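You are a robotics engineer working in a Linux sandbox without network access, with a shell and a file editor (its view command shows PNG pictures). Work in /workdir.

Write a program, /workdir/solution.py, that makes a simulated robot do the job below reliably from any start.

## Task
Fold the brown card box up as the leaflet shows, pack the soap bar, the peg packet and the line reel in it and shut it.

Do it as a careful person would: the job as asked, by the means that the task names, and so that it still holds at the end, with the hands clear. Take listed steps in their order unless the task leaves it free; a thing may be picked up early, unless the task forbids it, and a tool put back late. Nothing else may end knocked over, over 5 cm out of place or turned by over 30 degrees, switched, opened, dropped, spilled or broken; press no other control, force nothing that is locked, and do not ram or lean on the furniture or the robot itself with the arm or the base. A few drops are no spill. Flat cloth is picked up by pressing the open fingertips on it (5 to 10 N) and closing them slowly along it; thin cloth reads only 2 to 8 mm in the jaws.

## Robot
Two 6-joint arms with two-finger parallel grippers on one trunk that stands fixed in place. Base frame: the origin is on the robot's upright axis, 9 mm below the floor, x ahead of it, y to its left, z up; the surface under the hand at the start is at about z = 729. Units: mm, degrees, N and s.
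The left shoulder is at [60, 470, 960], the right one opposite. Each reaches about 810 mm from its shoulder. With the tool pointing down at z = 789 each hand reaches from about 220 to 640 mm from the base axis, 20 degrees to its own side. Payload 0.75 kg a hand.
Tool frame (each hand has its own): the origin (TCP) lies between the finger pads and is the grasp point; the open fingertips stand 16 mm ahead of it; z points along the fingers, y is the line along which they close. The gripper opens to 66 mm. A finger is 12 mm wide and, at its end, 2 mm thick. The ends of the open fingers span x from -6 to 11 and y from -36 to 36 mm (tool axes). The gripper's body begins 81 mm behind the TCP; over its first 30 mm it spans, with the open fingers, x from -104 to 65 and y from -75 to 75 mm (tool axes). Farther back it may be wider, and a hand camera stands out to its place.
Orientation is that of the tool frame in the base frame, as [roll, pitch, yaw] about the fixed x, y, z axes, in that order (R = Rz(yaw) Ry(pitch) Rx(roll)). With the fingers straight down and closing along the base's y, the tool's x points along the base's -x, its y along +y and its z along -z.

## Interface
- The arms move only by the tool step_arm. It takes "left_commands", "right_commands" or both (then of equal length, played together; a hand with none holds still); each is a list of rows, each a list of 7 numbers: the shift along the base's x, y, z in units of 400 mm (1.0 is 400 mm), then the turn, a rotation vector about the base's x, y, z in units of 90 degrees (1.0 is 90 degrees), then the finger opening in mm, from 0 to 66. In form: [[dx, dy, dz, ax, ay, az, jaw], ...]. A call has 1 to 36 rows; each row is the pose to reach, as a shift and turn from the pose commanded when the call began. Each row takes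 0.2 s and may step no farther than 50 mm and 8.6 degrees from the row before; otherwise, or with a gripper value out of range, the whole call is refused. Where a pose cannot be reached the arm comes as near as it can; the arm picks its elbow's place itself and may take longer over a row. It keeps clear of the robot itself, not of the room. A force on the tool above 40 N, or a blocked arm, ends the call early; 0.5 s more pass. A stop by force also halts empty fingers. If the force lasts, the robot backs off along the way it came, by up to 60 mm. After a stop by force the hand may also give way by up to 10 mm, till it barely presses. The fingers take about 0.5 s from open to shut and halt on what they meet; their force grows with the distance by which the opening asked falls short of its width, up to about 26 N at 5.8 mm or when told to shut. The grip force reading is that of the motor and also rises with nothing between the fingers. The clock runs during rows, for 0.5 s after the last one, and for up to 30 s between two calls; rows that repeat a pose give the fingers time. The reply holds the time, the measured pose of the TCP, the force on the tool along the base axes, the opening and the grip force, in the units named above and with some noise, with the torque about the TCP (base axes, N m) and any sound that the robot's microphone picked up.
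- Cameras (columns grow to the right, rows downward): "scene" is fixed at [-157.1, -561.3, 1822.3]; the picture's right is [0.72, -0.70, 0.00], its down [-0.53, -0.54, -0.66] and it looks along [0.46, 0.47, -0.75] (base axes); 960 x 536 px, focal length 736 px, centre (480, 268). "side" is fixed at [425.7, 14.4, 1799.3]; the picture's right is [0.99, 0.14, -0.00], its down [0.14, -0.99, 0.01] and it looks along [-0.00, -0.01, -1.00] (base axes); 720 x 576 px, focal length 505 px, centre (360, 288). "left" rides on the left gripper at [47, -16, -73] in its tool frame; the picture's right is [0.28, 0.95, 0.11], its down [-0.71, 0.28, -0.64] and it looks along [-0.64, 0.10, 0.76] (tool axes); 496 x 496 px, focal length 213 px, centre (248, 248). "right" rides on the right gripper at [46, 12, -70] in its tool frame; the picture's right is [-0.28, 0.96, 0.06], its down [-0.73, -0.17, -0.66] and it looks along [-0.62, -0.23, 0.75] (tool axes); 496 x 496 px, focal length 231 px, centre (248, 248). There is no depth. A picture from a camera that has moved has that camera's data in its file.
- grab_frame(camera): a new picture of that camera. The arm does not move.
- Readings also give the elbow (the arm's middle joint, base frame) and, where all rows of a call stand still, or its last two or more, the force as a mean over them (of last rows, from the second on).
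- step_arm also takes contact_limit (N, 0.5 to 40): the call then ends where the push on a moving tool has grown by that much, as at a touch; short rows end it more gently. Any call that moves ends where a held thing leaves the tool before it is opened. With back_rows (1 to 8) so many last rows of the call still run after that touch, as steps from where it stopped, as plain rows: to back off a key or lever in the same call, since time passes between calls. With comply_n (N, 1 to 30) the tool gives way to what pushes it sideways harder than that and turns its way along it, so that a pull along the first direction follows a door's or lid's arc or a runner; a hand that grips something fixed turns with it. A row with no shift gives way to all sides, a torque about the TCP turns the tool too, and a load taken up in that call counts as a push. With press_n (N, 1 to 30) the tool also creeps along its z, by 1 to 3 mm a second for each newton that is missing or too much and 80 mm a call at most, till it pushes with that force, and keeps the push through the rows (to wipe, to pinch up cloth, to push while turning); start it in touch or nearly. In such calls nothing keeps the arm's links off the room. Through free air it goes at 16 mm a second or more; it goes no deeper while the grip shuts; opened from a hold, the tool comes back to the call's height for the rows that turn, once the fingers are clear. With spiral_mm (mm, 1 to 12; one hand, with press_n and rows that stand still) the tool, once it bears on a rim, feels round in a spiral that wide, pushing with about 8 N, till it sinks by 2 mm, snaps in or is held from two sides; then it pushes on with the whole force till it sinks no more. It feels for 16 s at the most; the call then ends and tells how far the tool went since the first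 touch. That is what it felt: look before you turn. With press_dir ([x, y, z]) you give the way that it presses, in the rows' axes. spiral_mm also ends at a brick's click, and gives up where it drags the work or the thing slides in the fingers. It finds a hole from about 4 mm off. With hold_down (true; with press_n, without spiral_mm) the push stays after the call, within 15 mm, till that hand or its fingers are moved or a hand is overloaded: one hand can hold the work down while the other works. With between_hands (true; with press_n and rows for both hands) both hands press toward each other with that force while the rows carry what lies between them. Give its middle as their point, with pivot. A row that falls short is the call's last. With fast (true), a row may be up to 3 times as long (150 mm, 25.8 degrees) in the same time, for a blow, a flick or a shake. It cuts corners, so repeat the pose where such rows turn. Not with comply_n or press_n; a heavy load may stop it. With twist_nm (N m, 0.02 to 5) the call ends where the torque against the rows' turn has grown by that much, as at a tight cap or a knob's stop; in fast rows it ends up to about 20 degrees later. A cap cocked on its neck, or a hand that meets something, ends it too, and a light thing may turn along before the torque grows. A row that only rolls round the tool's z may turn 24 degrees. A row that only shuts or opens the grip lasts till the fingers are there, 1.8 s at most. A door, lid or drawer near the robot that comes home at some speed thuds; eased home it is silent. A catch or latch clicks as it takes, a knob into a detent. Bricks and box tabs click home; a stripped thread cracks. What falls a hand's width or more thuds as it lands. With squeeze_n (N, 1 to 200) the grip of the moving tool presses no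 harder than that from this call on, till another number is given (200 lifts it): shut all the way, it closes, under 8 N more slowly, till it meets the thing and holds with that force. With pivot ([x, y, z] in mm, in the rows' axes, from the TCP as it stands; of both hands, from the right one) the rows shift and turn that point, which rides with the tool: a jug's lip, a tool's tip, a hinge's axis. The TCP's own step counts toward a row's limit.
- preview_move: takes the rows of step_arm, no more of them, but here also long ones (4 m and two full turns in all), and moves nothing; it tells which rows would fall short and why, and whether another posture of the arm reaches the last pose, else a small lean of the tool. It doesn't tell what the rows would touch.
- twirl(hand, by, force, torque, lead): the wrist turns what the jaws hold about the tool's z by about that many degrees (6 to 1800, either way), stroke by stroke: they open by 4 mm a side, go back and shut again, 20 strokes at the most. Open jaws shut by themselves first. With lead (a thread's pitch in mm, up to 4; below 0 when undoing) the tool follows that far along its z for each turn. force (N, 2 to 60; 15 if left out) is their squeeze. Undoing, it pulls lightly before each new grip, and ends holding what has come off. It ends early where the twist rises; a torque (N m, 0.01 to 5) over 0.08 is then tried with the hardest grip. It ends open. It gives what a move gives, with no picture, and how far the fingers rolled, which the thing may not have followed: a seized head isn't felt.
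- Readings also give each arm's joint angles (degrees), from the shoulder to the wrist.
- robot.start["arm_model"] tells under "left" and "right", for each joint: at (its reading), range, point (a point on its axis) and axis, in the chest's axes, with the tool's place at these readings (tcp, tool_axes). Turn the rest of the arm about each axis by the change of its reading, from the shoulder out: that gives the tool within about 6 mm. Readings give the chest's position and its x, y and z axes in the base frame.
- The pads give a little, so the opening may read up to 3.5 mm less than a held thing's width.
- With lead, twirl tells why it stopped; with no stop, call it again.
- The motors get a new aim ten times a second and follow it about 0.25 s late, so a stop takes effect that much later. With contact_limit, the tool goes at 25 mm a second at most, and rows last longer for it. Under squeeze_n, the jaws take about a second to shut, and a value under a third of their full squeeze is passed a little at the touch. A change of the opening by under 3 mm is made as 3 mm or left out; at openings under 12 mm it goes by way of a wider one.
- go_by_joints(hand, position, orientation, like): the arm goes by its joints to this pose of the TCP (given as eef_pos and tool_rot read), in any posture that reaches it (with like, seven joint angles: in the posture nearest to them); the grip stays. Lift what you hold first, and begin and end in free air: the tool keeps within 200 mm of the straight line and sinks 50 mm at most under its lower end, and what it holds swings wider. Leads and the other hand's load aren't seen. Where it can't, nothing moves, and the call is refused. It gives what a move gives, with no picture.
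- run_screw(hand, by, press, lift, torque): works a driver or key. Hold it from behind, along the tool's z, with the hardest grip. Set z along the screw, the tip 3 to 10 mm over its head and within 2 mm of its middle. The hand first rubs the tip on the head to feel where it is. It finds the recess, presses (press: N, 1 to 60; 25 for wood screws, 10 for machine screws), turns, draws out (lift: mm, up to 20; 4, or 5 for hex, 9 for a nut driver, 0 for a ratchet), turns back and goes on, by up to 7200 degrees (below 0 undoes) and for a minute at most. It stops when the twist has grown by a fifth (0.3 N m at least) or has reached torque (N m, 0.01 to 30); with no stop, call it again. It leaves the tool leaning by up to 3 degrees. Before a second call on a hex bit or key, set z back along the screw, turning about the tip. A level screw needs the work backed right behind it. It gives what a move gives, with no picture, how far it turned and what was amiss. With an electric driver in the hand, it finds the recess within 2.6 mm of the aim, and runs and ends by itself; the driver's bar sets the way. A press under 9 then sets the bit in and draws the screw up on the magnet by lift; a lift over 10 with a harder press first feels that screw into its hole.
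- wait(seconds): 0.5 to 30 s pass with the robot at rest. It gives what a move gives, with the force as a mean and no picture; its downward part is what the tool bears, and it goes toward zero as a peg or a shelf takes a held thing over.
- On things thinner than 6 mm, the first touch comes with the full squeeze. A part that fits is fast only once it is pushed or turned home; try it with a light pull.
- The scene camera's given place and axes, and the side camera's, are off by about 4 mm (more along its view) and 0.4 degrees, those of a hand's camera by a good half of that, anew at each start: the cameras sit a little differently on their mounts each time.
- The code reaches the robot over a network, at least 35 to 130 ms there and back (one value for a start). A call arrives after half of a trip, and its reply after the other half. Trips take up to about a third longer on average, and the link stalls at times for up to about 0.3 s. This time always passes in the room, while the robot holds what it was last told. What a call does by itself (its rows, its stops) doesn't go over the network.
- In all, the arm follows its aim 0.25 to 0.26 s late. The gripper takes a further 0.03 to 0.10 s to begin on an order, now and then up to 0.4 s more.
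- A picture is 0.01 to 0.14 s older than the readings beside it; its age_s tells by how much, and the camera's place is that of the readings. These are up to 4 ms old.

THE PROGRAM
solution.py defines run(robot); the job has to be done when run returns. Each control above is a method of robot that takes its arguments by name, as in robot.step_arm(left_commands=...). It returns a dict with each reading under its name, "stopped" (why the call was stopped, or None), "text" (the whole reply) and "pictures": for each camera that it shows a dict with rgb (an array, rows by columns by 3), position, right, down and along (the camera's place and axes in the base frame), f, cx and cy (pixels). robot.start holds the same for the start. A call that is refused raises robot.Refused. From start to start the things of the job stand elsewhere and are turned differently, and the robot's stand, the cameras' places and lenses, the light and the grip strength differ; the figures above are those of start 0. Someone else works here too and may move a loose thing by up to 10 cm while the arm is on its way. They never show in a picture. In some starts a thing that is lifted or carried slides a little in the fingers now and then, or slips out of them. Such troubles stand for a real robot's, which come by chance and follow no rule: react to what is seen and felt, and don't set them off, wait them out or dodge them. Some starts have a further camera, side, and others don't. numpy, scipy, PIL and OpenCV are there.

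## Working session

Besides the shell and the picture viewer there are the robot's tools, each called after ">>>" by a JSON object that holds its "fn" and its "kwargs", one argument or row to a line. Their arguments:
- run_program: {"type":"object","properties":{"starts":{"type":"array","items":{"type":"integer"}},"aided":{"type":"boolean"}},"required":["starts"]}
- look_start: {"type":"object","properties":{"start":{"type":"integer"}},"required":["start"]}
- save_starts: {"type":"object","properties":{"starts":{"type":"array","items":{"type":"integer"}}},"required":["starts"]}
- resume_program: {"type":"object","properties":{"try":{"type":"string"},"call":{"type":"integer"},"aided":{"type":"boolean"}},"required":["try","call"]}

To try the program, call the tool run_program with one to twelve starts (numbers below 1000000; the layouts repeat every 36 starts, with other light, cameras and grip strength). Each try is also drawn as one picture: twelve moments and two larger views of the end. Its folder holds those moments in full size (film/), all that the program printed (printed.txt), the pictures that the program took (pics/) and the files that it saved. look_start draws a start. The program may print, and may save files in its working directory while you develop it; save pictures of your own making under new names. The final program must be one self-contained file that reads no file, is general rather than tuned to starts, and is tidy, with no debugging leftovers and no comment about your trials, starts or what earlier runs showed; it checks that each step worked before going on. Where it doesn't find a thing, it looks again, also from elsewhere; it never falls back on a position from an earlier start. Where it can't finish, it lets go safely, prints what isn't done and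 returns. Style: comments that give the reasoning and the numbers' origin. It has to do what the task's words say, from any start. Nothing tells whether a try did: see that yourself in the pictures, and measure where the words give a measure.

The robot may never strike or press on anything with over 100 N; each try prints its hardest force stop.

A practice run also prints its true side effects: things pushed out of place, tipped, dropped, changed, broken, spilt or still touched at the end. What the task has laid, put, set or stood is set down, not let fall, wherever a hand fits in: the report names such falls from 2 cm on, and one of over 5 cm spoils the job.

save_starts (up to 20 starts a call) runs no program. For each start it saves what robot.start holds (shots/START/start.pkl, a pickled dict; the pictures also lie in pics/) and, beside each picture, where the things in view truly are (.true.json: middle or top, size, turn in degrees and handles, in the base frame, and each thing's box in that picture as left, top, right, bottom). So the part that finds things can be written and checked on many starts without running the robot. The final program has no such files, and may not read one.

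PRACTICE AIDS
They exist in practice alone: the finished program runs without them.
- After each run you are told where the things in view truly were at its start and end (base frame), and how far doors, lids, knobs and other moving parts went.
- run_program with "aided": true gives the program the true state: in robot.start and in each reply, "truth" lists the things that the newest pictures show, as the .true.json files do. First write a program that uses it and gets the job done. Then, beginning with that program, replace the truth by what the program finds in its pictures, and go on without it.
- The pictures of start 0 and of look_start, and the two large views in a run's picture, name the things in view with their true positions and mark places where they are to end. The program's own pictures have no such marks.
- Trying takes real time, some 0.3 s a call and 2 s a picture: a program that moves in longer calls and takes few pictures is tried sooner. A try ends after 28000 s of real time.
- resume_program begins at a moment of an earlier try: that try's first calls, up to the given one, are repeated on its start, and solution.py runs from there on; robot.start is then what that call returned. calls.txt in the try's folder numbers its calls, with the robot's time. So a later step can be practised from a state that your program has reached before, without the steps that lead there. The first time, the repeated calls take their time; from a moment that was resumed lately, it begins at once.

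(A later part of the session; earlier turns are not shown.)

View /workdir/v/a.png

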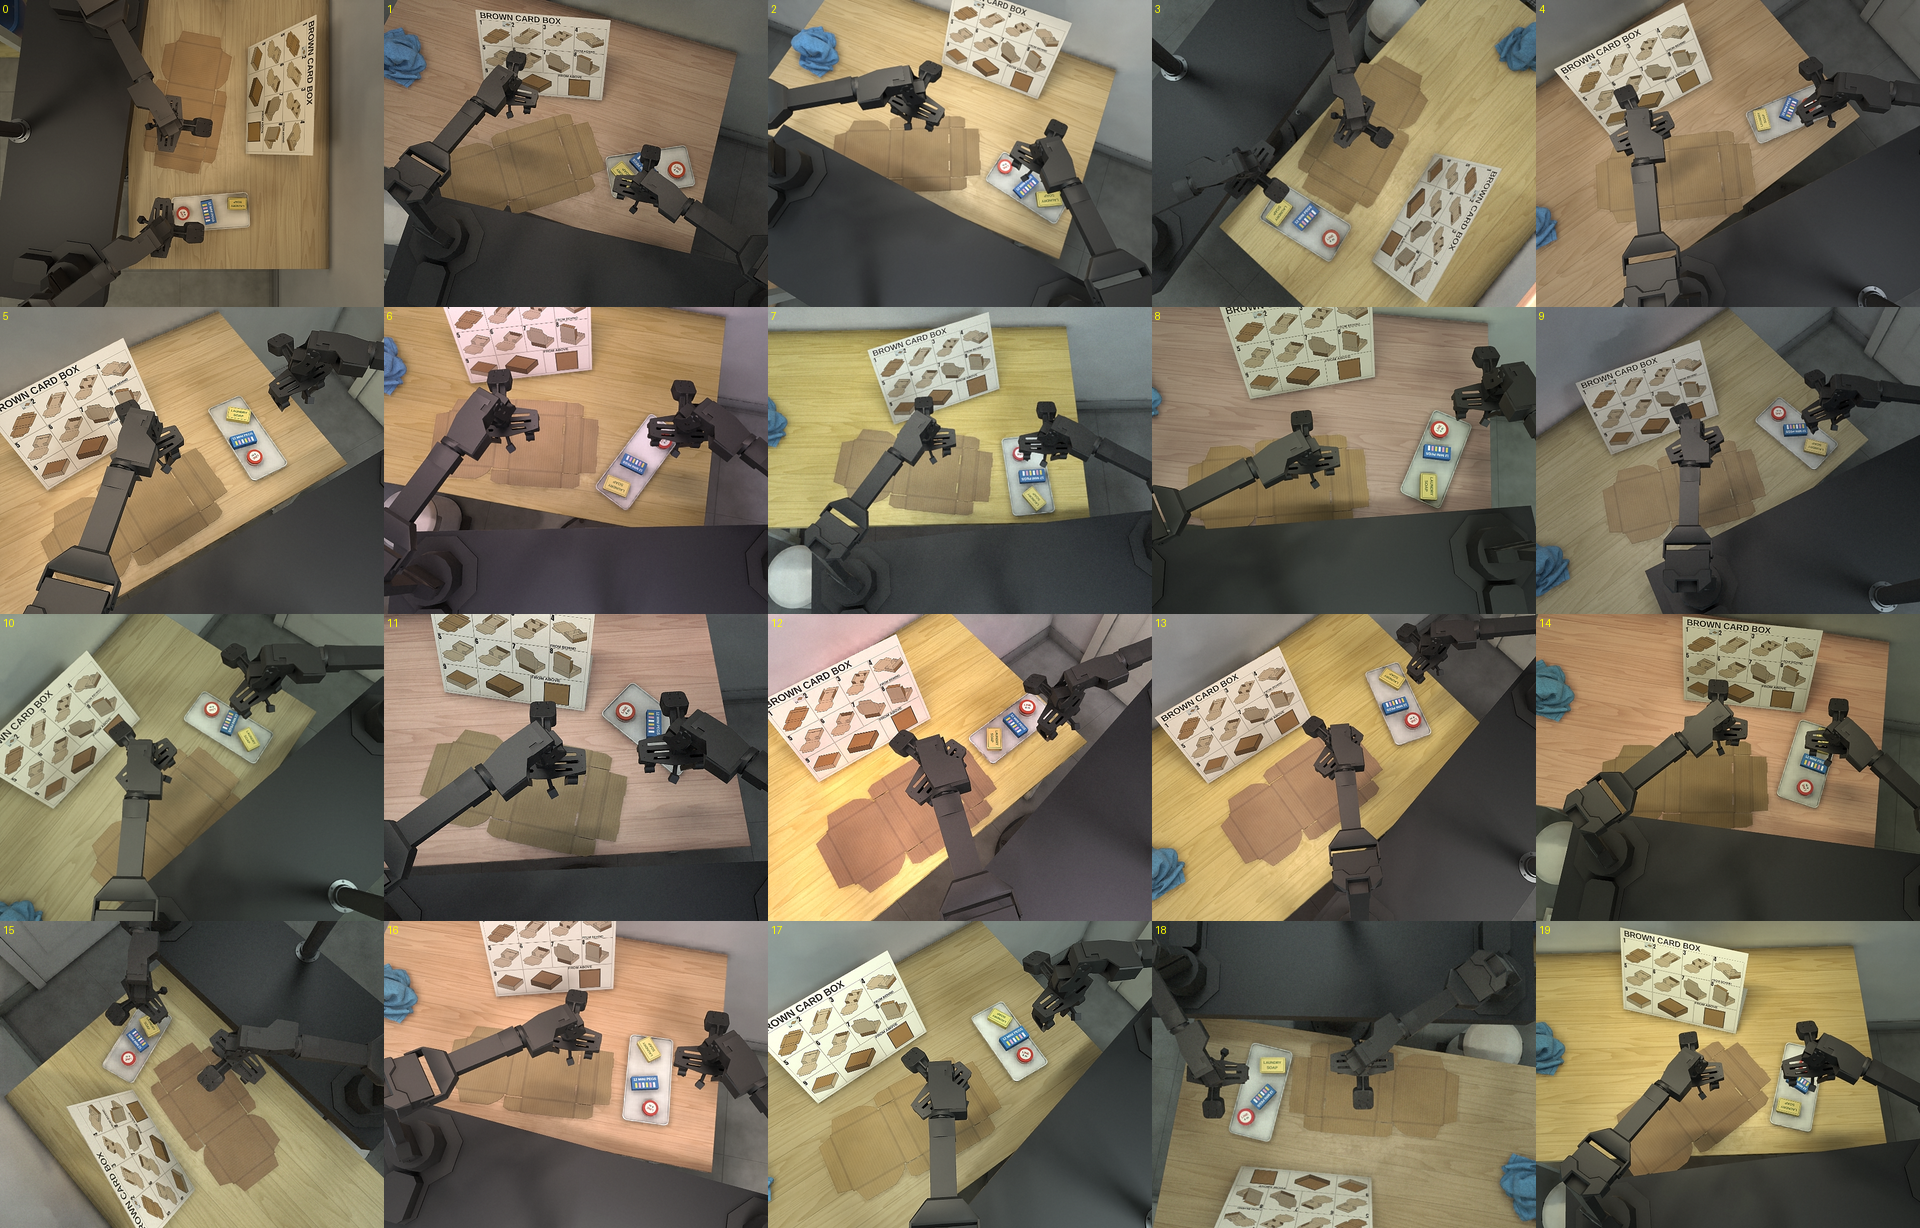

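View /workdir/v/b.png

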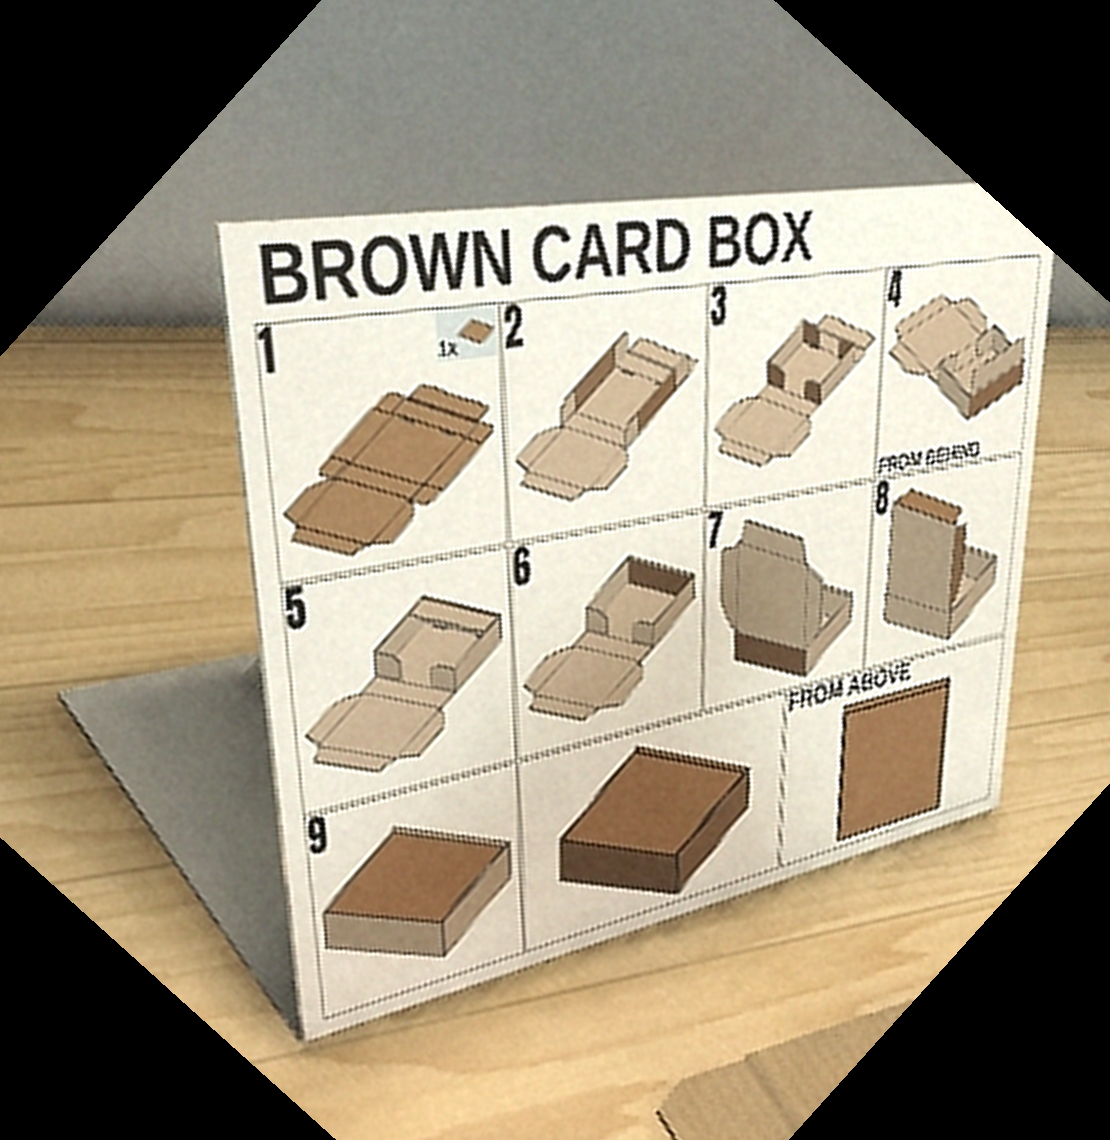

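>>> {"fn": "save_starts", "kwargs": {
  "starts": [100,101,102,103,104,105,106,107,5000,5001,5002,5003,77777,77778,900001,900002]
}}

```text
shots/100: start.pkl, pics/000_scene.true.json, pics/000_right.true.json, pics/000_left.true.json, pics/000_side.true.json
shots/101: start.pkl, pics/000_scene.true.json, pics/000_right.true.json, pics/000_left.true.json, pics/000_side.true.json
shots/102: start.pkl, pics/000_scene.true.json, pics/000_right.true.json, pics/000_left.true.json, pics/000_side.true.json
shots/103: start.pkl, pics/000_scene.true.json, pics/000_right.true.json, pics/000_left.true.json, pics/000_side.true.json
shots/104: start.pkl, pics/000_scene.true.json, pics/000_right.true.json, pics/000_left.true.json, pics/000_side.true.json
shots/105: start.pkl, pics/000_scene.true.json, pics/000_right.true.json, pics/000_left.true.json, pics/000_side.true.json
shots/106: start.pkl, pics/000_scene.true.json, pics/000_right.true.json, pics/000_left.true.json, pics/000_side.true.json
shots/107: start.pkl, pics/000_scene.true.json, pics/000_right.true.json, pics/000_left.true.json, pics/000_side.true.json
shots/5000: start.pkl, pics/000_scene.true.json, pics/000_right.true.json, pics/000_left.true.json, pics/000_side.true.json
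shots/5001: start.pkl, pics/000_scene.true.json, pics/000_right.true.json, pics/000_left.true.json, pics/000_side.true.json
shots/5002: start.pkl, pics/000_scene.true.json, pics/000_right.true.json, pics/000_left.true.json, pics/000_side.true.json
shots/5003: start.pkl, pics/000_scene.true.json, pics/000_right.true.json, pics/000_left.true.json, pics/000_side.true.json
shots/77777: start.pkl, pics/000_scene.true.json, pics/000_right.true.json, pics/000_left.true.json, pics/000_side.true.json
shots/77778: start.pkl, pics/000_scene.true.json, pics/000_right.true.json, pics/000_left.true.json, pics/000_side.true.json
shots/900001: start.pkl, pics/000_scene.true.json, pics/000_right.true.json, pics/000_left.true.json, pics/000_side.true.json
shots/900002: start.pkl, pics/000_scene.true.json, pics/000_right.true.json, pics/000_left.true.json, pics/000_side.true.json
```

```bash
cd /workdir; python3 -c "
import numpy,scipy,cv2,PIL; print(numpy.__version__,scipy.__version__,cv2.__version__,PIL.__version__)
import importlib.util as u
print([(m,bool(u.find_spec(m))) for m in ['matplotlib','numba','sklearn','skimage']])"; which gcc g++ cc
cat > solution.py <<'E'
import numpy as np, time, os
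def run(robot):
    print(os.getcwd(), os.listdir('.'))
    s=robot.start
    print([t['name'] for t in s['truth']] if isinstance(s['truth'],list) else s['truth'])
    t=time.time()
    rows=[[0,0.3*(i+1)/6,-0.2*(i+1)/6,0,0,0,66] for i in range(6)]
    r=robot.step_arm(left_commands=rows)
    print(time.time()-t, r.keys(), list(r['pictures'])); print(r['text'])
    t=time.time()
    r=robot.grab_frame(camera='left')
    print(time.time()-t, r.keys(), list(r['pictures'])); print(r['text'])
    print([t['name'] for t in r['truth']])
    r=robot.preview_move(left_commands=[[1,0,0,0,0,0,66]])
    print(r)
    r=robot.step_arm(left_commands=[[0,0,0,0,0,0,0]])
    print(r['text'])
    r=robot.grab_frame(camera='left')
    t=time.time()
    r=robot.wait(seconds=1)
    print(time.time()-t,r['text'])
E
```

```text
2.3.5 1.16.1 4.12.0 12.3.0
[('matplotlib', False), ('numba', False), ('sklearn', False), ('skimage', False)]which: no gcc in (/usr/local/sbin:/usr/local/bin:/usr/sbin:/usr/bin:/sbin:/bin)
which: no g++ in (/usr/local/sbin:/usr/local/bin:/usr/sbin:/usr/bin:/sbin:/bin)
which: no cc in (/usr/local/sbin:/usr/local/bin:/usr/sbin:/usr/bin:/sbin:/bin)
```

>>> {"fn": "run_program", "kwargs": {
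  "starts": [0],
  "aided": true
}}

```text
start 0: the program ran to its end; ended at 5 s after 6 calls; force stops 0; side effects: none; picture: runs/004_start0/film.png
truly, at the start (base frame, mm): brown card box middle [376.0, 127.0, 730.0], turned -3.0 degrees; soap bar middle [622.0, -166.0, 744.0], turned -173.0 degrees; brown card box inside top [376.0, 129.0, 732.0], turned -3.0 degrees; peg packet middle [516.0, -214.0, 744.0], turned -70.0 degrees; line reel middle [418.0, -233.0, 745.0], turned 117.0 degrees; brown card box front wall middle [370.0, 12.0, 730.0], turned to -0.0 degrees (shut 90.0, open 0.0); brown card box wall top middle [369.0, -17.0, 730.0], turned to -0.0 degrees (shut 90.0, open 0.0); brown card box left side middle [254.0, 133.0, 730.0], turned to 0.0 degrees (shut 90.0, open 0.0); brown card box left front ear middle [248.0, 18.0, 730.0], turned to -0.0 degrees (shut 90.0, open 0.0); brown card box inner wall middle [367.0, -45.0, 730.0], turned to -0.0 degrees (shut 90.0, open 0.0); brown card box right side middle [498.0, 121.0, 730.0], turned to 0.0 degrees (shut 90.0, open 0.0); brown card box right front ear middle [492.0, 6.0, 730.0], turned to -0.0 degrees (shut 90.0, open 0.0); brown card box back wall middle [381.0, 242.0, 730.0], turned to -0.0 degrees (shut 90.0, open 0.0); small white tray middle [526.0, -216.0, 735.0], turned 102.0 degrees; brown card box left back ear middle [259.0, 247.0, 730.0], turned to 0.0 degrees (shut 90.0, open 0.0); brown card box right back ear middle [503.0, 235.0, 730.0], turned to 0.0 degrees (shut 90.0, open 0.0)
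truly, at the end (base frame, mm): brown card box middle [376.0, 127.0, 730.0], turned -3.0 degrees; soap bar middle [622.0, -166.0, 744.0], turned -173.0 degrees; brown card box inside top [376.0, 129.0, 732.0], turned -3.0 degrees; peg packet middle [516.0, -214.0, 744.0], turned -70.0 degrees; line reel middle [418.0, -233.0, 745.0], turned 117.0 degrees; brown card box back wall middle [381.0, 242.0, 730.0], turned to -0.0 degrees (shut 90.0, open 0.0); brown card box left back ear middle [259.0, 247.0, 730.0], turned to 0.0 degrees (shut 90.0, open 0.0); brown card box left side middle [254.0, 133.0, 730.0], turned to 0.0 degrees (shut 90.0, open 0.0); brown card box lid middle [387.0, 351.0, 730.0], turned to 0.0 degrees (shut 90.0, open 0.0); brown card box right back ear middle [503.0, 235.0, 730.0], turned to 0.0 degrees (shut 90.0, open 0.0); brown card box right side middle [498.0, 121.0, 730.0], turned to 0.0 degrees (shut 90.0, open 0.0); brown card box left lid wing middle [275.0, 360.0, 730.0], turned to 0.0 degrees (shut 90.0, open 0.0); brown card box front wall middle [370.0, 12.0, 730.0], turned to -0.0 degrees (shut 90.0, open 0.0); brown card box left front ear middle [248.0, 18.0, 730.0], turned to -0.0 degrees (shut 90.0, open 0.0); brown card box wall top middle [369.0, -17.0, 730.0], turned to -0.0 degrees (shut 90.0, open 0.0); brown card box right lid wing middle [499.0, 349.0, 730.0], turned to 0.0 degrees (shut 90.0, open 0.0)
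truly, parts that move: brown card box front wall turns from 90 (shut) to 0 (open) degrees: -0 at the start, -0 to -0 on the way, -0 at the end; brown card box wall top turns from 90 (shut) to 0 (open) degrees: -0 at the start, -0 to -0 on the way, -0 at the end; brown card box left side turns from 90 (shut) to 0 (open) degrees: 0 at the start, 0 to 0 on the way, 0 at the end; brown card box left front ear turns from 90 (shut) to 0 (open) degrees: -0 at the start, -0 to -0 on the way, -0 at the end; brown card box inner wall turns from 90 (shut) to 0 (open) degrees: -0 at the start, -0 to -0 on the way, -0 at the end; brown card box right side turns from 90 (shut) to 0 (open) degrees: 0 at the start, 0 to 0 on the way, 0 at the end; brown card box right front ear turns from 90 (shut) to 0 (open) degrees: -0 at the start, -0 to -0 on the way, -0 at the end; brown card box back wall turns from 90 (shut) to 0 (open) degrees: -0 at the start, -0 to -0 on the way, -0 at the end
ivot': [295.0, 356.0, 730.0], 'now': 0.0, 'shut_open': [90.0, 0.0]}, {'name': 'brown card box front wall', 'centre': [370.0, 12.0, 730.0], 'moves': 'turns', 'axis': [-1.0, 0.05, 0.0], 'pivot': [371.0, 38.0, 730.0], 'now': -0.0, 'shut_open': [90.0, 0.0]}, {'name': 'brown card box left front ear', 'centre': [248.0, 18.0, 730.0], 'handles': [[257.0, -5.0, 730.0]], 'moves': 'turns', 'axis': [-1.0, 0.05, 0.0], 'pivot': [249.0, 47.0, 730.0], 'now': -0.0, 'shut_open': [90.0, 0.0]}, {'name': 'brown card box wall top', 'centre': [369.0, -17.0, 730.0], 'moves': 'turns', 'axis': [-1.0, 0.05, 0.0], 'pivot': [369.0, -13.0, 730.0], 'now': -0.0, 'shut_open': [90.0, 0.0]}, {'name': 'brown card box right lid wing', 'centre': [499.0, 349.0, 730.0], 'handles': [[514.0, 360.0, 730.0]], 'moves': 'turns', 'axis': [-0.05, -1.0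, 0.0], 'pivot': [479.0, 347.0, 730.0], 'now': 0.0, 'shut_open': [90.0, 0.0]}], 'pictures': {}}
t: 3.3
left_eef_pos: [344.0, 193.8, 907.8]
left_tool_rot: [179.1, -1.2, 179.9]
left_force: [2.3, -2.9, -2.7]
left_mean force: [3.07, -3.91, -3.02]
left_ft_torque: [-0.15, -0.14, 0.05]
left_finger_gap: 0.0
left_grasp_force: 18.6
left_joint angles: [44.1, 14.1, 0.0, 101.4, 0.3, 66.0, 43.8]
left_elbow: [154.0, 378.9, 1237.0]
right_eef_pos: [366.3, -200.5, 1016.3]
right_tool_rot: [-179.6, -0.7, -179.9]
right_force: [-4.1, -3.0, -2.9]
right_mean force: [-4.09, -3.39, -3.01]
right_ft_torque: [0.13, -0.18, -0.01]
right_finger_gap: 66.0
right_grasp_force: 0.1
right_joint angles: [41.2, 10.2, 0.0, 85.2, 0.2, 85.3, 41.1]
right_elbow: [143.9, -396.2, 1245.0]
left joints allow a turn about the tool's z of: [220.0, -130.0]
chest position: [0.0, 0.1, 960.1]
chest axes: [[1.0, 0.0, 0.0], [0.0, 1.0, 0.0], [0.0, 0.0, 1.0]]
0.8212707042694092 t: 5.0
left_eef_pos: [344.0, 193.8, 907.8]
left_tool_rot: [179.1, -1.2, 179.9]
left_force: [1.8, -3.2, -3.1]
left_mean force: [2.29, -2.97, -3.25]
left_ft_torque: [-0.18, -0.13, 0.0]
left_finger_gap: 0.0
left_grasp_force: 18.8
left_joint angles: [44.1, 14.1, 0.0, 101.4, 0.3, 66.0, 43.8]
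left_elbow: [154.0, 378.9, 1237.0]
right_eef_pos: [366.3, -200.5, 1016.3]
right_tool_rot: [-179.6, -0.7, -179.9]
right_force: [-4.4, -3.7, -3.6]
right_mean force: [-4.03, -3.47, -2.99]
right_ft_torque: [0.13, -0.19, 0.02]
right_finger_gap: 66.0
right_grasp_force: 0.0
right_joint angles: [41.2, 10.2, 0.0, 85.2, 0.2, 85.3, 41.1]
right_elbow: [143.9, -396.2, 1245.0]
chest position: [0.0, 0.1, 960.1]
chest axes: [[1.0, 0.0, 0.0], [0.0, 1.0, 0.0], [0.0, 0.0, 1.0]]
```

```bash
cd /workdir; ls -R runs/004_start0; cat runs/004_start0/calls.txt; cut -c1-700 runs/004_start0/printed.txt | head -70
```

```text
runs/004_start0:
calls.txt
film
film.png
pics
printed.txt
solution.py

runs/004_start0/film:
00_0s.png
01_0s.png
02_0s.png
03_5s.png
04_5s.png
05_5s.png
06_5s.png
07_5s.png
08_5s.png
09_5s.png
10_5s.png
11_5s.png

runs/004_start0/pics:
000_left.json
000_left.png
000_right.json
000_right.png
000_scene.json
000_scene.png
000_side.json
000_side.png
002_left.json
002_left.png
005_left.json
005_left.png
1 1.8 s step_arm
2 1.9 s grab_frame
3 2.1 s preview_move
4 3.3 s step_arm
5 3.4 s grab_frame
6 5.0 s wait
/workdir/runs/004_start0 ['.link', 'solution.py', 'printed.txt', 'pics']
['brown card box', 'soap bar', 'brown card box inside', 'peg packet', 'line reel', 'brown card box front wall', 'brown card box wall top', 'brown card box left side', 'brown card box left front ear', 'brown card box inner wall', 'brown card box right side', 'brown card box right front ear', 'brown card box back wall', 'small white tray', 'brown card box left back ear', 'brown card box right back ear']
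1.062206506729126 dict_keys(['stopped', 'text', 't', 'left_eef_pos', 'left_tool_rot', 'left_force', 'left_ft_torque', 'left_finger_gap', 'left_grasp_force', 'left_joint angles', 'left_elbow', 'right_eef_pos', 'right_tool_rot', 'right_force', 'right_ft_torque', 'right_finger_gap', 'right_grasp_force', 'right_joint angles', 'right_elbow', "left joints allow a turn about the tool's z of", 'chest position', 'chest axes', 'truth', 'pictures']) []
t: 1.8
left_eef_pos: [344.7, 192.6, 907.8]
left_tool_rot: [179.1, -1.2, 179.9]
left_force: [6.7, -7.4, -1.8]
left_ft_torque: [0.16, 0.06, -0.03]
left_finger_gap: 66.0
left_grasp_force: 0.1
left_joint angles: [44.2, 14.3, 0.0, 101.1, 0.2, 66.1, 43.9]
left_elbow: [154.0, 378.1, 1236.0]
right_eef_pos: [366.3, -200.5, 1016.2]
right_tool_rot: [-179.6, -0.7, -179.9]
right_force: [-4.6, -4.2, -3.2]
right_ft_torque: [0.12, -0.16, 0.04]
right_finger_gap: 66.0
right_grasp_force: 0.0
right_joint angles: [41.2, 10.2, 0.0, 85.2, 0.2, 85.3, 41.1]
right_elbow: [143.9, -396.2, 1245.0]
left joints allow a turn about the tool's z of: [220.0, -130.0]
chest position: [0.0, 0.1, 960.1]
chest axes: [[1.0, 0.0, 0.0], [0.0, 1.0, 0.0], [0.0, 0.0, 1.0]]
0.43853187561035156 dict_keys(['stopped', 'text', 'taken', 'truth', 'pictures']) ['left']
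taken
['brown card box', 'soap bar', 'brown card box inside', 'peg packet', 'line reel', 'brown card box back wall', 'brown card box left back ear', 'brown card box left side', 'brown card box lid', 'brown card box right back ear', 'brown card box right side', 'brown card box left lid wing', 'brown card box front wall', 'brown card box left front ear', 'brown card box wall top', 'brown card box right lid wing']
{'stopped': None, 'text': 'left hand would fall short: row 1 (row 1: the arm is stretched; short by 169.0 mm and 0.0 degrees; no clear posture reaches the last pose from here)', 'left hand would fall short': 'row 1 (row 1: the arm is stretched; short by 169.0 mm and 0.0 degrees; no clear posture reaches the last pose from here)', 'truth': [{'name': 'brown card box', 'centre': [376.0, 127.0, 730.0], 'size': [193.0, 178.0, 3.0], 'yaw': -3.0, 'tilt': 0, 'foot_top_z': [729.0, 732.0]}, {'name': 'soap bar', 'centre': [622.0, -166.0, 744.0], 'size': [74.0, 46.0, 23.0], 'yaw': -173.0, 'tilt': 0, 'foot_top_z': [733.0, 756.0]}, {'name': 'brown card box inside', 'top': [376.0, 129.0, 732.0], 'size': [1
t: 3.3
left_eef_pos: [344.0, 193.8, 907.8]
left_tool_rot: [179.1, -1.2, 179.9]
left_force: [2.3, -2.9, -2.7]
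left_mean force: [3.07, -3.91, -3.02]
left_ft_torque: [-0.15, -0.14, 0.05]
left_finger_gap: 0.0
left_grasp_force: 18.6
left_joint angles: [44.1, 14.1, 0.0, 101.4, 0.3, 66.0, 43.8]
left_elbow: [154.0, 378.9, 1237.0]
right_eef_pos: [366.3, -200.5, 1016.3]
right_tool_rot: [-179.6, -0.7, -179.9]
right_force: [-4.1, -3.0, -2.9]
right_mean force: [-4.09, -3.39, -3.01]
right_ft_torque: [0.13, -0.18, -0.01]
right_finger_gap: 66.0
right_grasp_force: 0.1
right_joint angles: [41.2, 10.2, 0.0, 85.2, 0.2, 85.3, 41.1]
right_elbow: [143.9, -396.2, 1245.0]
left joints allow a turn about the tool's z of: [220.0, -130.0]
chest position: [0.0, 0.1, 960.1]
chest axes: [[1.0, 0.0, 0.0], [0.0, 1.0, 0.0], [0.0, 0.0, 1.0]]
0.8212707042694092 t: 5.0
left_eef_pos: [344.0, 193.8, 907.8]
left_tool_rot: [179.1, -1.2, 179.9]
left_force: [1.8, -3.2, -3.1]
left_mean force: [2.29, -2.97, -3.25]
left_ft_torque: [-0.18, -0.13, 0.0]
left_finger_gap: 0.0
left_grasp_force: 18.8
left_joint angles: [44.1, 14.1, 0.0, 101.4, 0.3, 66.0, 43.8]
left_elbow: [154.0, 378.9, 1237.0]
right_eef_pos: [366.3, -200.5, 1016.3]
right_tool_rot: [-179.6, -0.7, -179.9]
right_force: [-4.4, -3.7, -3.6]
right_mean force: [-4.03, -3.47, -2.99]
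right_ft_torque: [0.13, -0.19, 0.02]
right_finger_gap: 66.0
right_grasp_force: 0.0
right_joint angles: [41.2, 10.2, 0.0, 85.2, 0.2, 85.3, 41.1]
right_elbow: [143.9, -396.2, 1245.0]
chest position: [0.0, 0.1, 960.1]
chest axes: [[1.0, 0.0, 0.0], [0.0, 1.0, 0.0], [0.0, 0.0, 1.0]]
```

View /workdir/runs/004_start0/film.png

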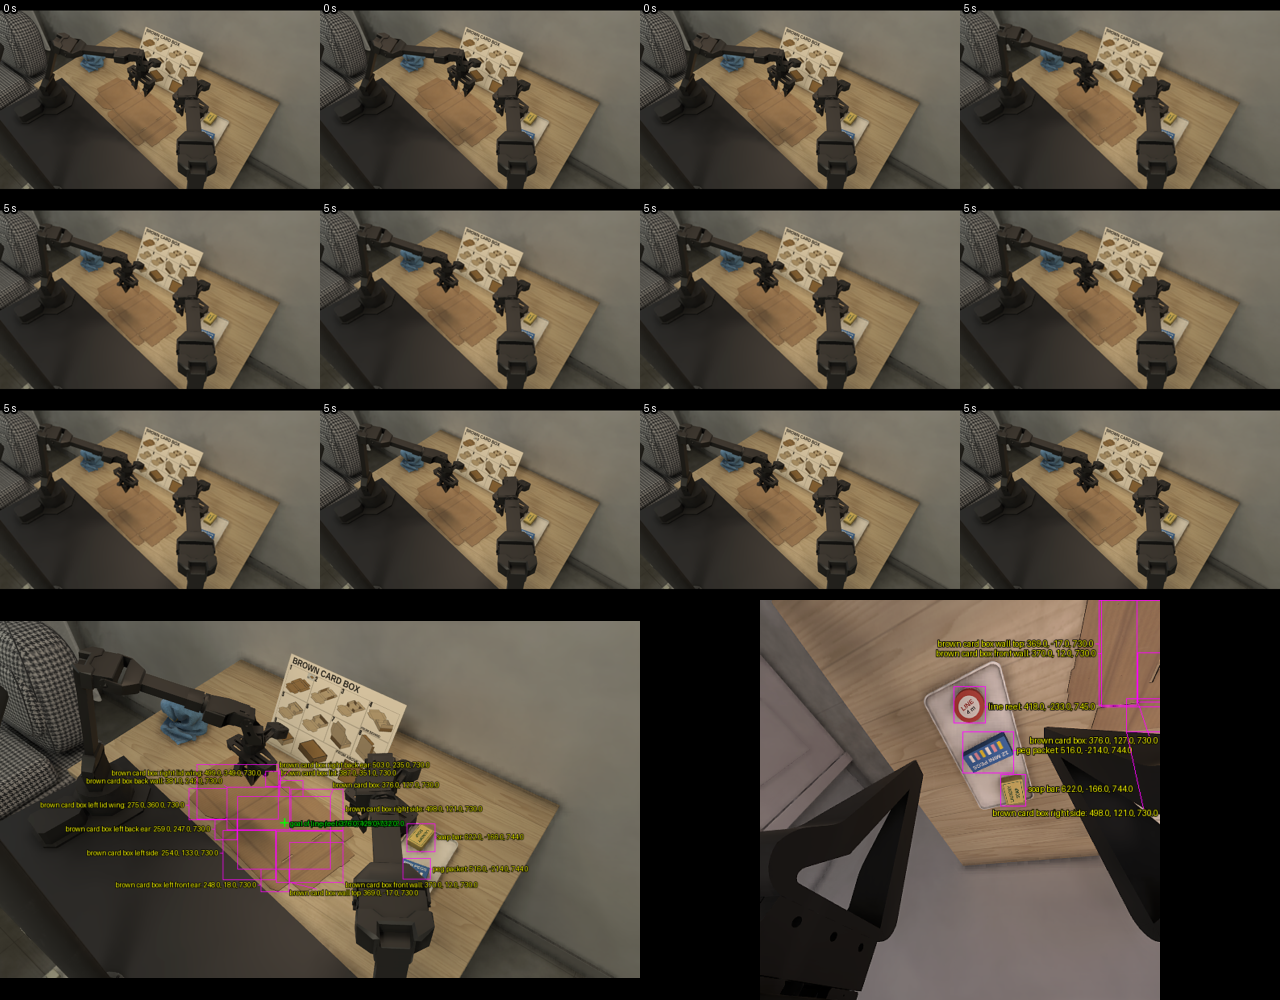

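```bash
cd /workdir; cat > util.py <<'E'
import json,glob,pickle,numpy as np,cv2
from PIL import Image
def truth(i):
    T={}
    for f in glob.glob(f'/workdir/shots/{i}/pics/*.true.json'):
        for t in json.load(open(f))['things']: T[t['name'].replace('brown card box ','')]=t
    return T
def start(i): return pickle.load(open(f'/workdir/shots/{i}/start.pkl','rb'))
def loadpic(f):
    f=f.replace('.png','')
    p=json.load(open(f+'.json'))
    for k in ('position','right','down','along'): p[k]=np.array(p[k])
    p['rgb']=np.array(Image.open(f+'.png').convert('RGB')); return p
def proj(p,X):
    d=X-p['position']; z=d@p['along']
    return np.stack([p['cx']+p['f']*(d@p['right'])/z,p['cy']+p['f']*(d@p['down'])/z],-1)
def boxframe(T):
    b=T['brown card box']; c=np.array(b['centre'])
    a=np.radians(b['yaw'])
    if 'left back ear' in T and 'right front ear' in T and 'left front ear' in T and 'right back ear' in T:
        v=np.array(T['left back ear']['centre'])+T['right back ear']['centre']-np.array(T['left front ear']['centre'])-T['right front ear']['centre']
        a=np.arctan2(-v[0],v[1])
    return c,np.array([[np.cos(a),-np.sin(a),0],[np.sin(a),np.cos(a),0],[0,0,1]])
def rect(p,c,R,s=2,ur=(-170,170),vr=(-230,380),z=1.5):
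    v,u=np.meshgrid(np.arange(vr[1],vr[0],-1/s),np.arange(ur[1],ur[0],-1/s))
    X=np.stack([u,v,np.full_like(u,z)],-1)@R.T+c
    q=(proj(p,X)-0.5).astype(np.float32)
    return cv2.remap(p['rgb'],q[...,0],q[...,1],cv2.INTER_CUBIC)
E
python3 - <<'E'
from util import *
import collections
acc=collections.defaultdict(list)
ids=list(range(36))+[100,101,102,103,104,105,106,107,5000,5001,5002,5003,77777,77778,900001,900002]
for i in ids:
    T=truth(i); c,R=boxframe(T)
    if i>35: print(i,i%36,T['brown card box']['centre'],T['brown card box']['size'],T['brown card box']['yaw'],truth(i%36)['brown card box']['centre'],truth(i%36)['brown card box']['yaw'],[T[k]['size'] for k in ('soap bar','peg packet','line reel') if k in T])
    for k,t in T.items():
        if 'pivot' in t:
            acc[k,'pivot'].append((np.array(t['pivot'])-c)@R); acc[k,'centre'].append((np.array(t['centre'])-c)@R)
            if 'handles' in t: acc[k,'h'].append((np.array(t['handles'][0])-c)@R)
for k,v in acc.items(): print(k,len(v),np.mean(v,0).round(1),np.std(v,0).round(1).max())
T=truth(5);c,R=boxframe(T)
Image.fromarray(rect(start(5)['pictures']['scene'],c,R,s=2.5)).save('v/a.png')
E
```

```text
100 28 [324.0, 174.0, 730.0] [193.0, 178.0, 3.0] -10.0 [324.0, 174.0, 730.0] -10.0 [[74.0, 47.0, 23.0], [85.0, 42.0, 23.0], [54.0, 54.0, 22.0]]
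101 29 [369.0, 87.0, 728.0] [193.0, 178.0, 3.0] -23.0 [369.0, 87.0, 728.0] -23.0 [[81.0, 51.0, 21.0], [88.0, 43.0, 21.0], [53.0, 53.0, 23.0]]
102 30 [283.0, 244.0, 726.0] [193.0, 178.0, 3.0] -2.0 [283.0, 244.0, 726.0] -2.0 [[74.0, 46.0, 21.0], [91.0, 45.0, 20.0], [51.0, 51.0, 23.0]]
103 31 [424.0, 177.0, 712.0] [193.0, 178.0, 3.0] 21.0 [424.0, 177.0, 712.0] 21.0 [[82.0, 51.0, 22.0], [85.0, 42.0, 24.0], [52.0, 52.0, 21.0]]
104 32 [377.0, 124.0, 721.0] [193.0, 178.0, 3.0] -19.0 [377.0, 124.0, 721.0] -19.0 [[77.0, 48.0, 22.0], [83.0, 41.0, 22.0], [53.0, 53.0, 21.0]]
105 33 [349.0, -1.0, 712.0] [193.0, 178.0, 3.0] -5.0 [349.0, -1.0, 712.0] -5.0 [[74.0, 47.0, 20.0], [85.0, 42.0, 23.0], [55.0, 55.0, 22.0]]
106 34 [270.0, 252.0, 724.0] [193.0, 178.0, 3.0] -6.0 [270.0, 252.0, 724.0] -6.0 [[79.0, 50.0, 24.0], [91.0, 45.0, 24.0], [50.0, 50.0, 22.0]]
107 35 [302.0, 177.0, 718.0] [193.0, 178.0, 3.0] 10.0 [302.0, 177.0, 718.0] 10.0 [[85.0, 53.0, 20.0], [92.0, 45.0, 21.0], [50.0, 50.0, 22.0]]
5000 32 [377.0, 124.0, 721.0] [193.0, 178.0, 3.0] -19.0 [377.0, 124.0, 721.0] -19.0 [[77.0, 48.0, 22.0], [83.0, 41.0, 22.0], [53.0, 53.0, 21.0]]
5001 33 [349.0, -1.0, 712.0] [193.0, 178.0, 3.0] -5.0 [349.0, -1.0, 712.0] -5.0 [[74.0, 47.0, 20.0], [85.0, 42.0, 23.0], [55.0, 55.0, 22.0]]
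5002 34 [270.0, 252.0, 724.0] [193.0, 178.0, 3.0] -6.0 [270.0, 252.0, 724.0] -6.0 [[79.0, 50.0, 24.0], [91.0, 45.0, 24.0], [50.0, 50.0, 22.0]]
5003 35 [302.0, 177.0, 718.0] [193.0, 178.0, 3.0] 10.0 [302.0, 177.0, 718.0] 10.0 [[85.0, 53.0, 20.0], [92.0, 45.0, 21.0], [50.0, 50.0, 22.0]]
77777 17 [438.0, 178.0, 727.0] [193.0, 178.0, 3.0] -17.0 [438.0, 178.0, 727.0] -17.0 [[74.0, 46.0, 21.0], [92.0, 45.0, 23.0], [53.0, 53.0, 21.0]]
77778 18 [392.0, 46.0, 720.0] [193.0, 178.0, 3.0] -4.0 [392.0, 46.0, 720.0] -4.0 [[82.0, 51.0, 23.0], [80.0, 39.0, 23.0], [55.0, 55.0, 23.0]]
900001 1 [383.0, 275.0, 712.0] [193.0, 178.0, 3.0] 31.0 [383.0, 274.0, 712.0] 31.0 [[82.0, 51.0, 21.0], [89.0, 44.0, 22.0], [57.0, 57.0, 24.0]]
900002 2 [342.0, 149.0, 713.0] [193.0, 178.0, 3.0] 28.0 [342.0, 149.0, 713.0] 28.0 [[85.0, 53.0, 23.0], [87.0, 43.0, 23.0], [54.0, 54.0, 23.0]]
('front wall', 'pivot') 50 [  0.  -89.1   0. ] 0.5
('front wall', 'centre') 50 [  -0.  -114.9    0. ] 0.5
('wall top', 'pivot') 50 [   0.  -140.2    0. ] 0.6
('wall top', 'centre') 50 [  -0.2 -143.7    0. ] 0.6
('left side', 'pivot') 47 [-96.7  -0.    0. ] 0.4
('left side', 'centre') 47 [-122.2    0.     0. ] 0.6
('left front ear', 'pivot') 46 [-122.8  -85.7    0. ] 0.5
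('left front ear', 'centre') 46 [-122.1 -115.     0. ] 0.5
('left front ear', 'h') 46 [-111.9 -137.7    0. ] 0.6
('inner wall', 'pivot') 50 [  -0.  -146.9    0. ] 0.7
('inner wall', 'centre') 50 [-1.00e-01 -1.72e+02  0.00e+00] 0.6
('inner wall', 'h') 50 [-1.000e-01 -1.893e+02  0.000e+00] 0.7
('right side', 'pivot') 52 [96.4 -0.   0. ] 0.4
('right side', 'centre') 52 [ 1.222e+02 -1.000e-01  0.000e+00] 0.6
('right front ear', 'pivot') 48 [122.8 -85.8   0. ] 0.5
('right front ear', 'centre') 48 [ 121.9 -115.1    0. ] 0.5
('right front ear', 'h') 48 [ 117.6 -137.8    0. ] 0.6
('back wall', 'pivot') 52 [ 0.  89.1  0. ] 0.4
('back wall', 'centre') 52 [-1.000e-01  1.147e+02  0.000e+00] 0.5
('left back ear', 'pivot') 47 [-122.8   85.7    0. ] 0.5
('left back ear', 'centre') 47 [-122.1  114.3    0. ] 0.5
('left back ear', 'h') 47 [-111.8  136.1    0. ] 0.5
('right back ear', 'pivot') 47 [122.7  85.8   0. ] 0.6
('right back ear', 'centre') 47 [122.  114.2   0. ] 0.6
('right back ear', 'h') 47 [117.7 136.1   0. ] 0.5
('right lid wing', 'pivot') 8 [ 91.8 224.4   0. ] 0.9
('right lid wing', 'centre') 8 [111.9 227.6   0. ] 0.8
('right lid wing', 'h') 8 [126.9 239.4   0. ] 1.0
('lid', 'pivot') 13 [-1.000e-01  1.401e+02  0.000e+00] 0.7
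('lid', 'centre') 13 [-1.000e-01  2.244e+02  0.000e+00] 0.9
('left lid wing', 'pivot') 8 [-92.3 224.3   0. ] 1.0
('left lid wing', 'centre') 8 [-112.2  227.6    0. ] 1.0
('left lid wing', 'h') 8 [-127.2  239.2    0. ] 1.2
('lid flap', 'pivot') 1 [  1.5 307.9   0. ] 0.0
('lid flap', 'centre') 1 [  0.9 329.1   0. ] 0.0
('lid flap', 'h') 1 [  1.4 343.5   0. ] 0.0
```

View /workdir/v/a.png

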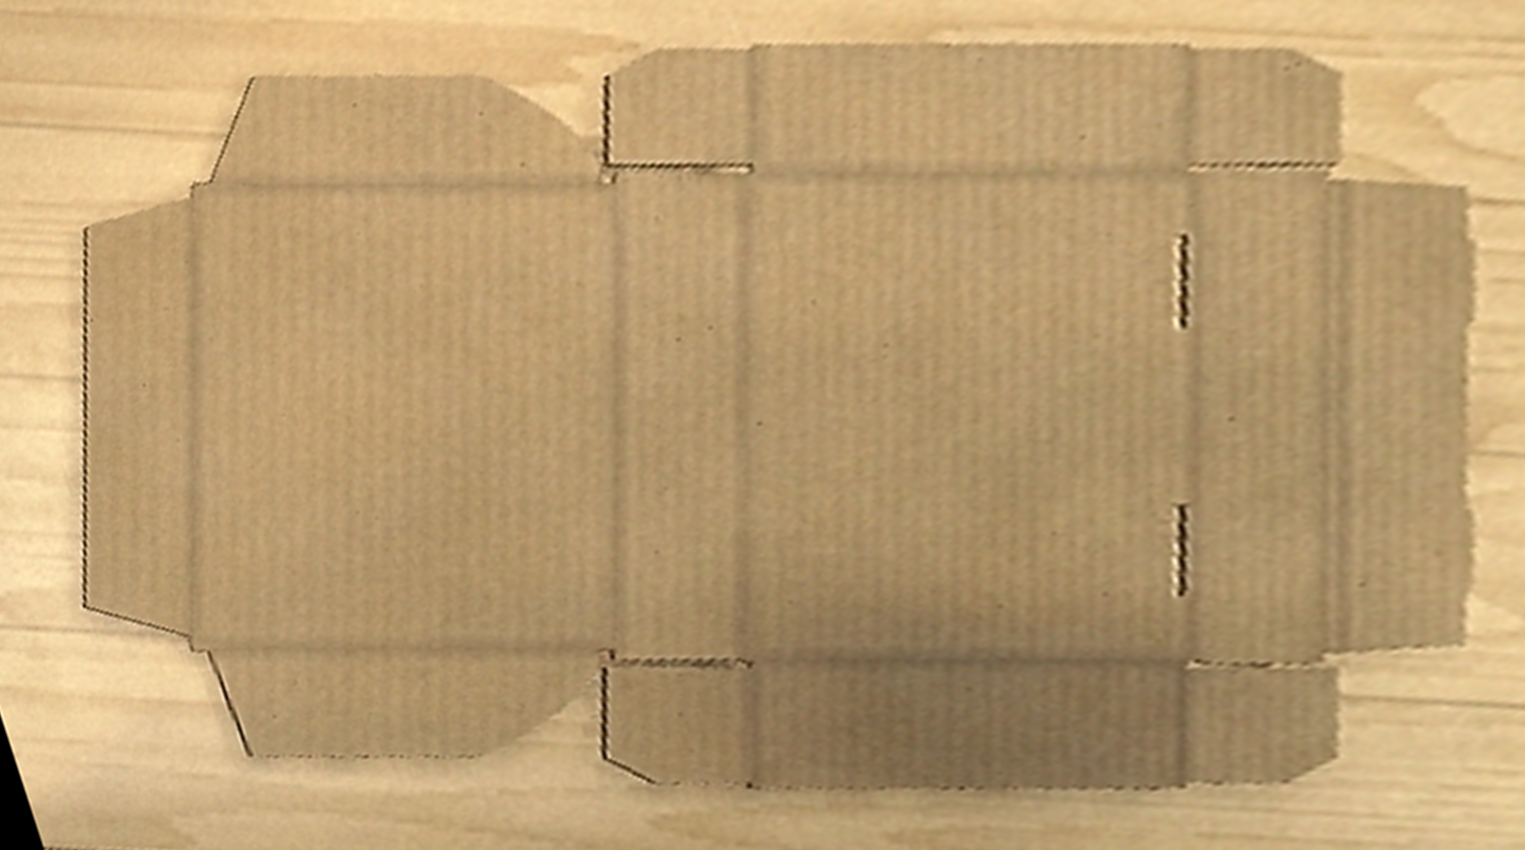

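```bash
cd /workdir; mkdir -p src
cat > kin.py <<'E'
import numpy as np
from scipy.spatial.transform import Rotation as Rot
def rot(v):
    v=np.asarray(v,float); a=np.sqrt(v@v)
    if a<1e-12: return np.eye(3)
    x,y,z=v/a; K=np.array([[0,-z,y],[z,0,-x],[-y,x,0]])
    return np.eye(3)+np.sin(a)*K+(1-np.cos(a))*K@K
def rvec(R): return Rot.from_matrix(R).as_rotvec()
def pose(p=(0,0,0),R=None):
    T=np.eye(4); T[:3,3]=p
    if R is not None: T[:3,:3]=R
    return T
def inv(T): return pose(-T[:3,:3].T@T[:3,3],T[:3,:3].T)
def Rx(d): return rot([np.radians(d),0,0])
def Ry(d): return rot([0,np.radians(d),0])
def Rz(d): return rot([0,0,np.radians(d)])
DOWN=np.diag([-1.,1,-1])
def read(r,h): return pose(r[h+'_eef_pos'],Rot.from_euler('xyz',r[h+'_tool_rot'],degrees=True).as_matrix())
J=[0,1,3,4,5,6]
class Chain:
    def __init__(s,start,h):
        m=start['arm_model'][h]; A=np.array(start['chest axes']).T; c=np.array(start['chest position'])
        s.at=np.array(m['at'])[J]; s.range=np.array(m['range'])[J]
        s.pt=np.array(m['point'])[J]@A.T+c; s.ax=np.array(m['axis'])[J]@A.T
        s.ax/=np.linalg.norm(s.ax,axis=1)[:,None]
        U,_,V=np.linalg.svd(A@np.array(m['tool_axes']).T)
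        s.T0=pose(A@np.array(m['tcp'])+c,U@V)
    def links(s,q):
        T=np.eye(4); out=[]
        for a,p,d in zip(s.ax,s.pt,np.radians(q-s.at)):
            R=rot(a*d); T=T@pose(p-R@p,R); out.append(T)
        return out
    def fk(s,q,jac=False):
        L=s.links(q); T=L[-1]@s.T0
        if not jac: return T
        ax=np.array([l[:3,:3]@a for l,a in zip(L,s.ax)]); pt=np.array([l[:3,:3]@p+l[:3,3] for l,p in zip(L,s.pt)])
        return T,ax,pt
    def ik(s,T,q):
        q=np.array(q,float)
        for i in range(60):
            F,ax,pt=s.fk(q,True)
            e=np.r_[T[:3,3]-F[:3,3],200*rvec(T[:3,:3]@F[:3,:3].T)]
            if e@e<1e-4: break
            Jm=np.c_[np.cross(ax,F[:3,3]-pt),200*ax].T
            d=np.degrees(np.linalg.solve(Jm.T@Jm+25*np.eye(6),Jm.T@e))
            q=np.clip(q+d*min(1,20/abs(d).max()),*s.range.T)
        return q,np.sqrt(e@e)
class Bot:
    def __init__(s,robot):
        s.robot=robot; s.r=robot.start
        s.cmd={h:read(s.r,h) for h in ('left','right')}; s.jaw={h:66 for h in s.cmd}
    def move(s,speed=40,**goals):
        n=1
        for h,T in goals.items():
            n=max(n,int(np.ceil(np.linalg.norm(T[:3,3]-s.cmd[h][:3,3])/speed)),int(np.ceil(np.degrees(np.linalg.norm(rvec(T[:3,:3]@s.cmd[h][:3,:3].T)))/8)))
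        a={}
        for h,T in goals.items():
            d=np.r_[(T[:3,3]-s.cmd[h][:3,3])/400,rvec(T[:3,:3]@s.cmd[h][:3,:3].T)/(np.pi/2)]
            a[h+'_commands']=[[*map(float,d*min(1,(i+1)/n)),s.jaw[h]] for i in range(n+3)]
            s.cmd[h]=T.copy()
        s.r=s.robot.step_arm(**a); return s.r
E
cat > solution.py <<'E'
import sys; sys.path.insert(0,'/workdir')
from kin import *
import pickle
def run(robot):
    b=Bot(robot); s=robot.start
    t=s['truth'][0]; B=pose(t['centre'],Rz(t['yaw']))
    rng=np.random.default_rng(1); data=[]
    park={'left':pose([330,520,1000],Rz(10)@DOWN),'right':pose([330,-520,1000],Rz(-10)@DOWN)}
    b.move(**park)
    fixed={c:robot.grab_frame(camera=c)['pictures'][c] for c in ('scene','side')}
    for h in ('left','right'):
        ch=Chain(s,h); k=0
        while k<24:
            p=B[:3,3]+[rng.uniform(-70,70),rng.uniform(-80,100),rng.uniform(40,110)]
            az=np.degrees(np.arctan2(*(p-ch.pt[0])[1::-1]))
            R=Rz(az)@Ry(rng.uniform(-30,25))@Rx(rng.uniform(-25,25))@Rz(rng.uniform(-150,150))@DOWN
            T=pose(p,R)
            q0=np.array(b.r[h+'_joint angles'])[J]
            w=rvec(R@b.cmd[h][:3,:3].T)
            if np.linalg.norm(w)>2.2 or (p-200*R[:,2])[0]<290: continue
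            q,e=ch.ik(T,q0)
            if e>.1 or abs(q[5])>160: continue
            r=b.move(**{h:T}); k+=1
            if r['stopped']: print(r['stopped']); break
            data.append((h,T,{k:v for k,v in r.items() if k!='truth'},robot.grab_frame(camera=h)['pictures'][h]))
        b.move(**{h:pose(B[:3,3]+[0,0,200],Rz(az)@DOWN)}); b.move(**{h:park[h]})
    pickle.dump((s,fixed,data),open('data.pkl','wb'))
E
```

```text
(no output)
```

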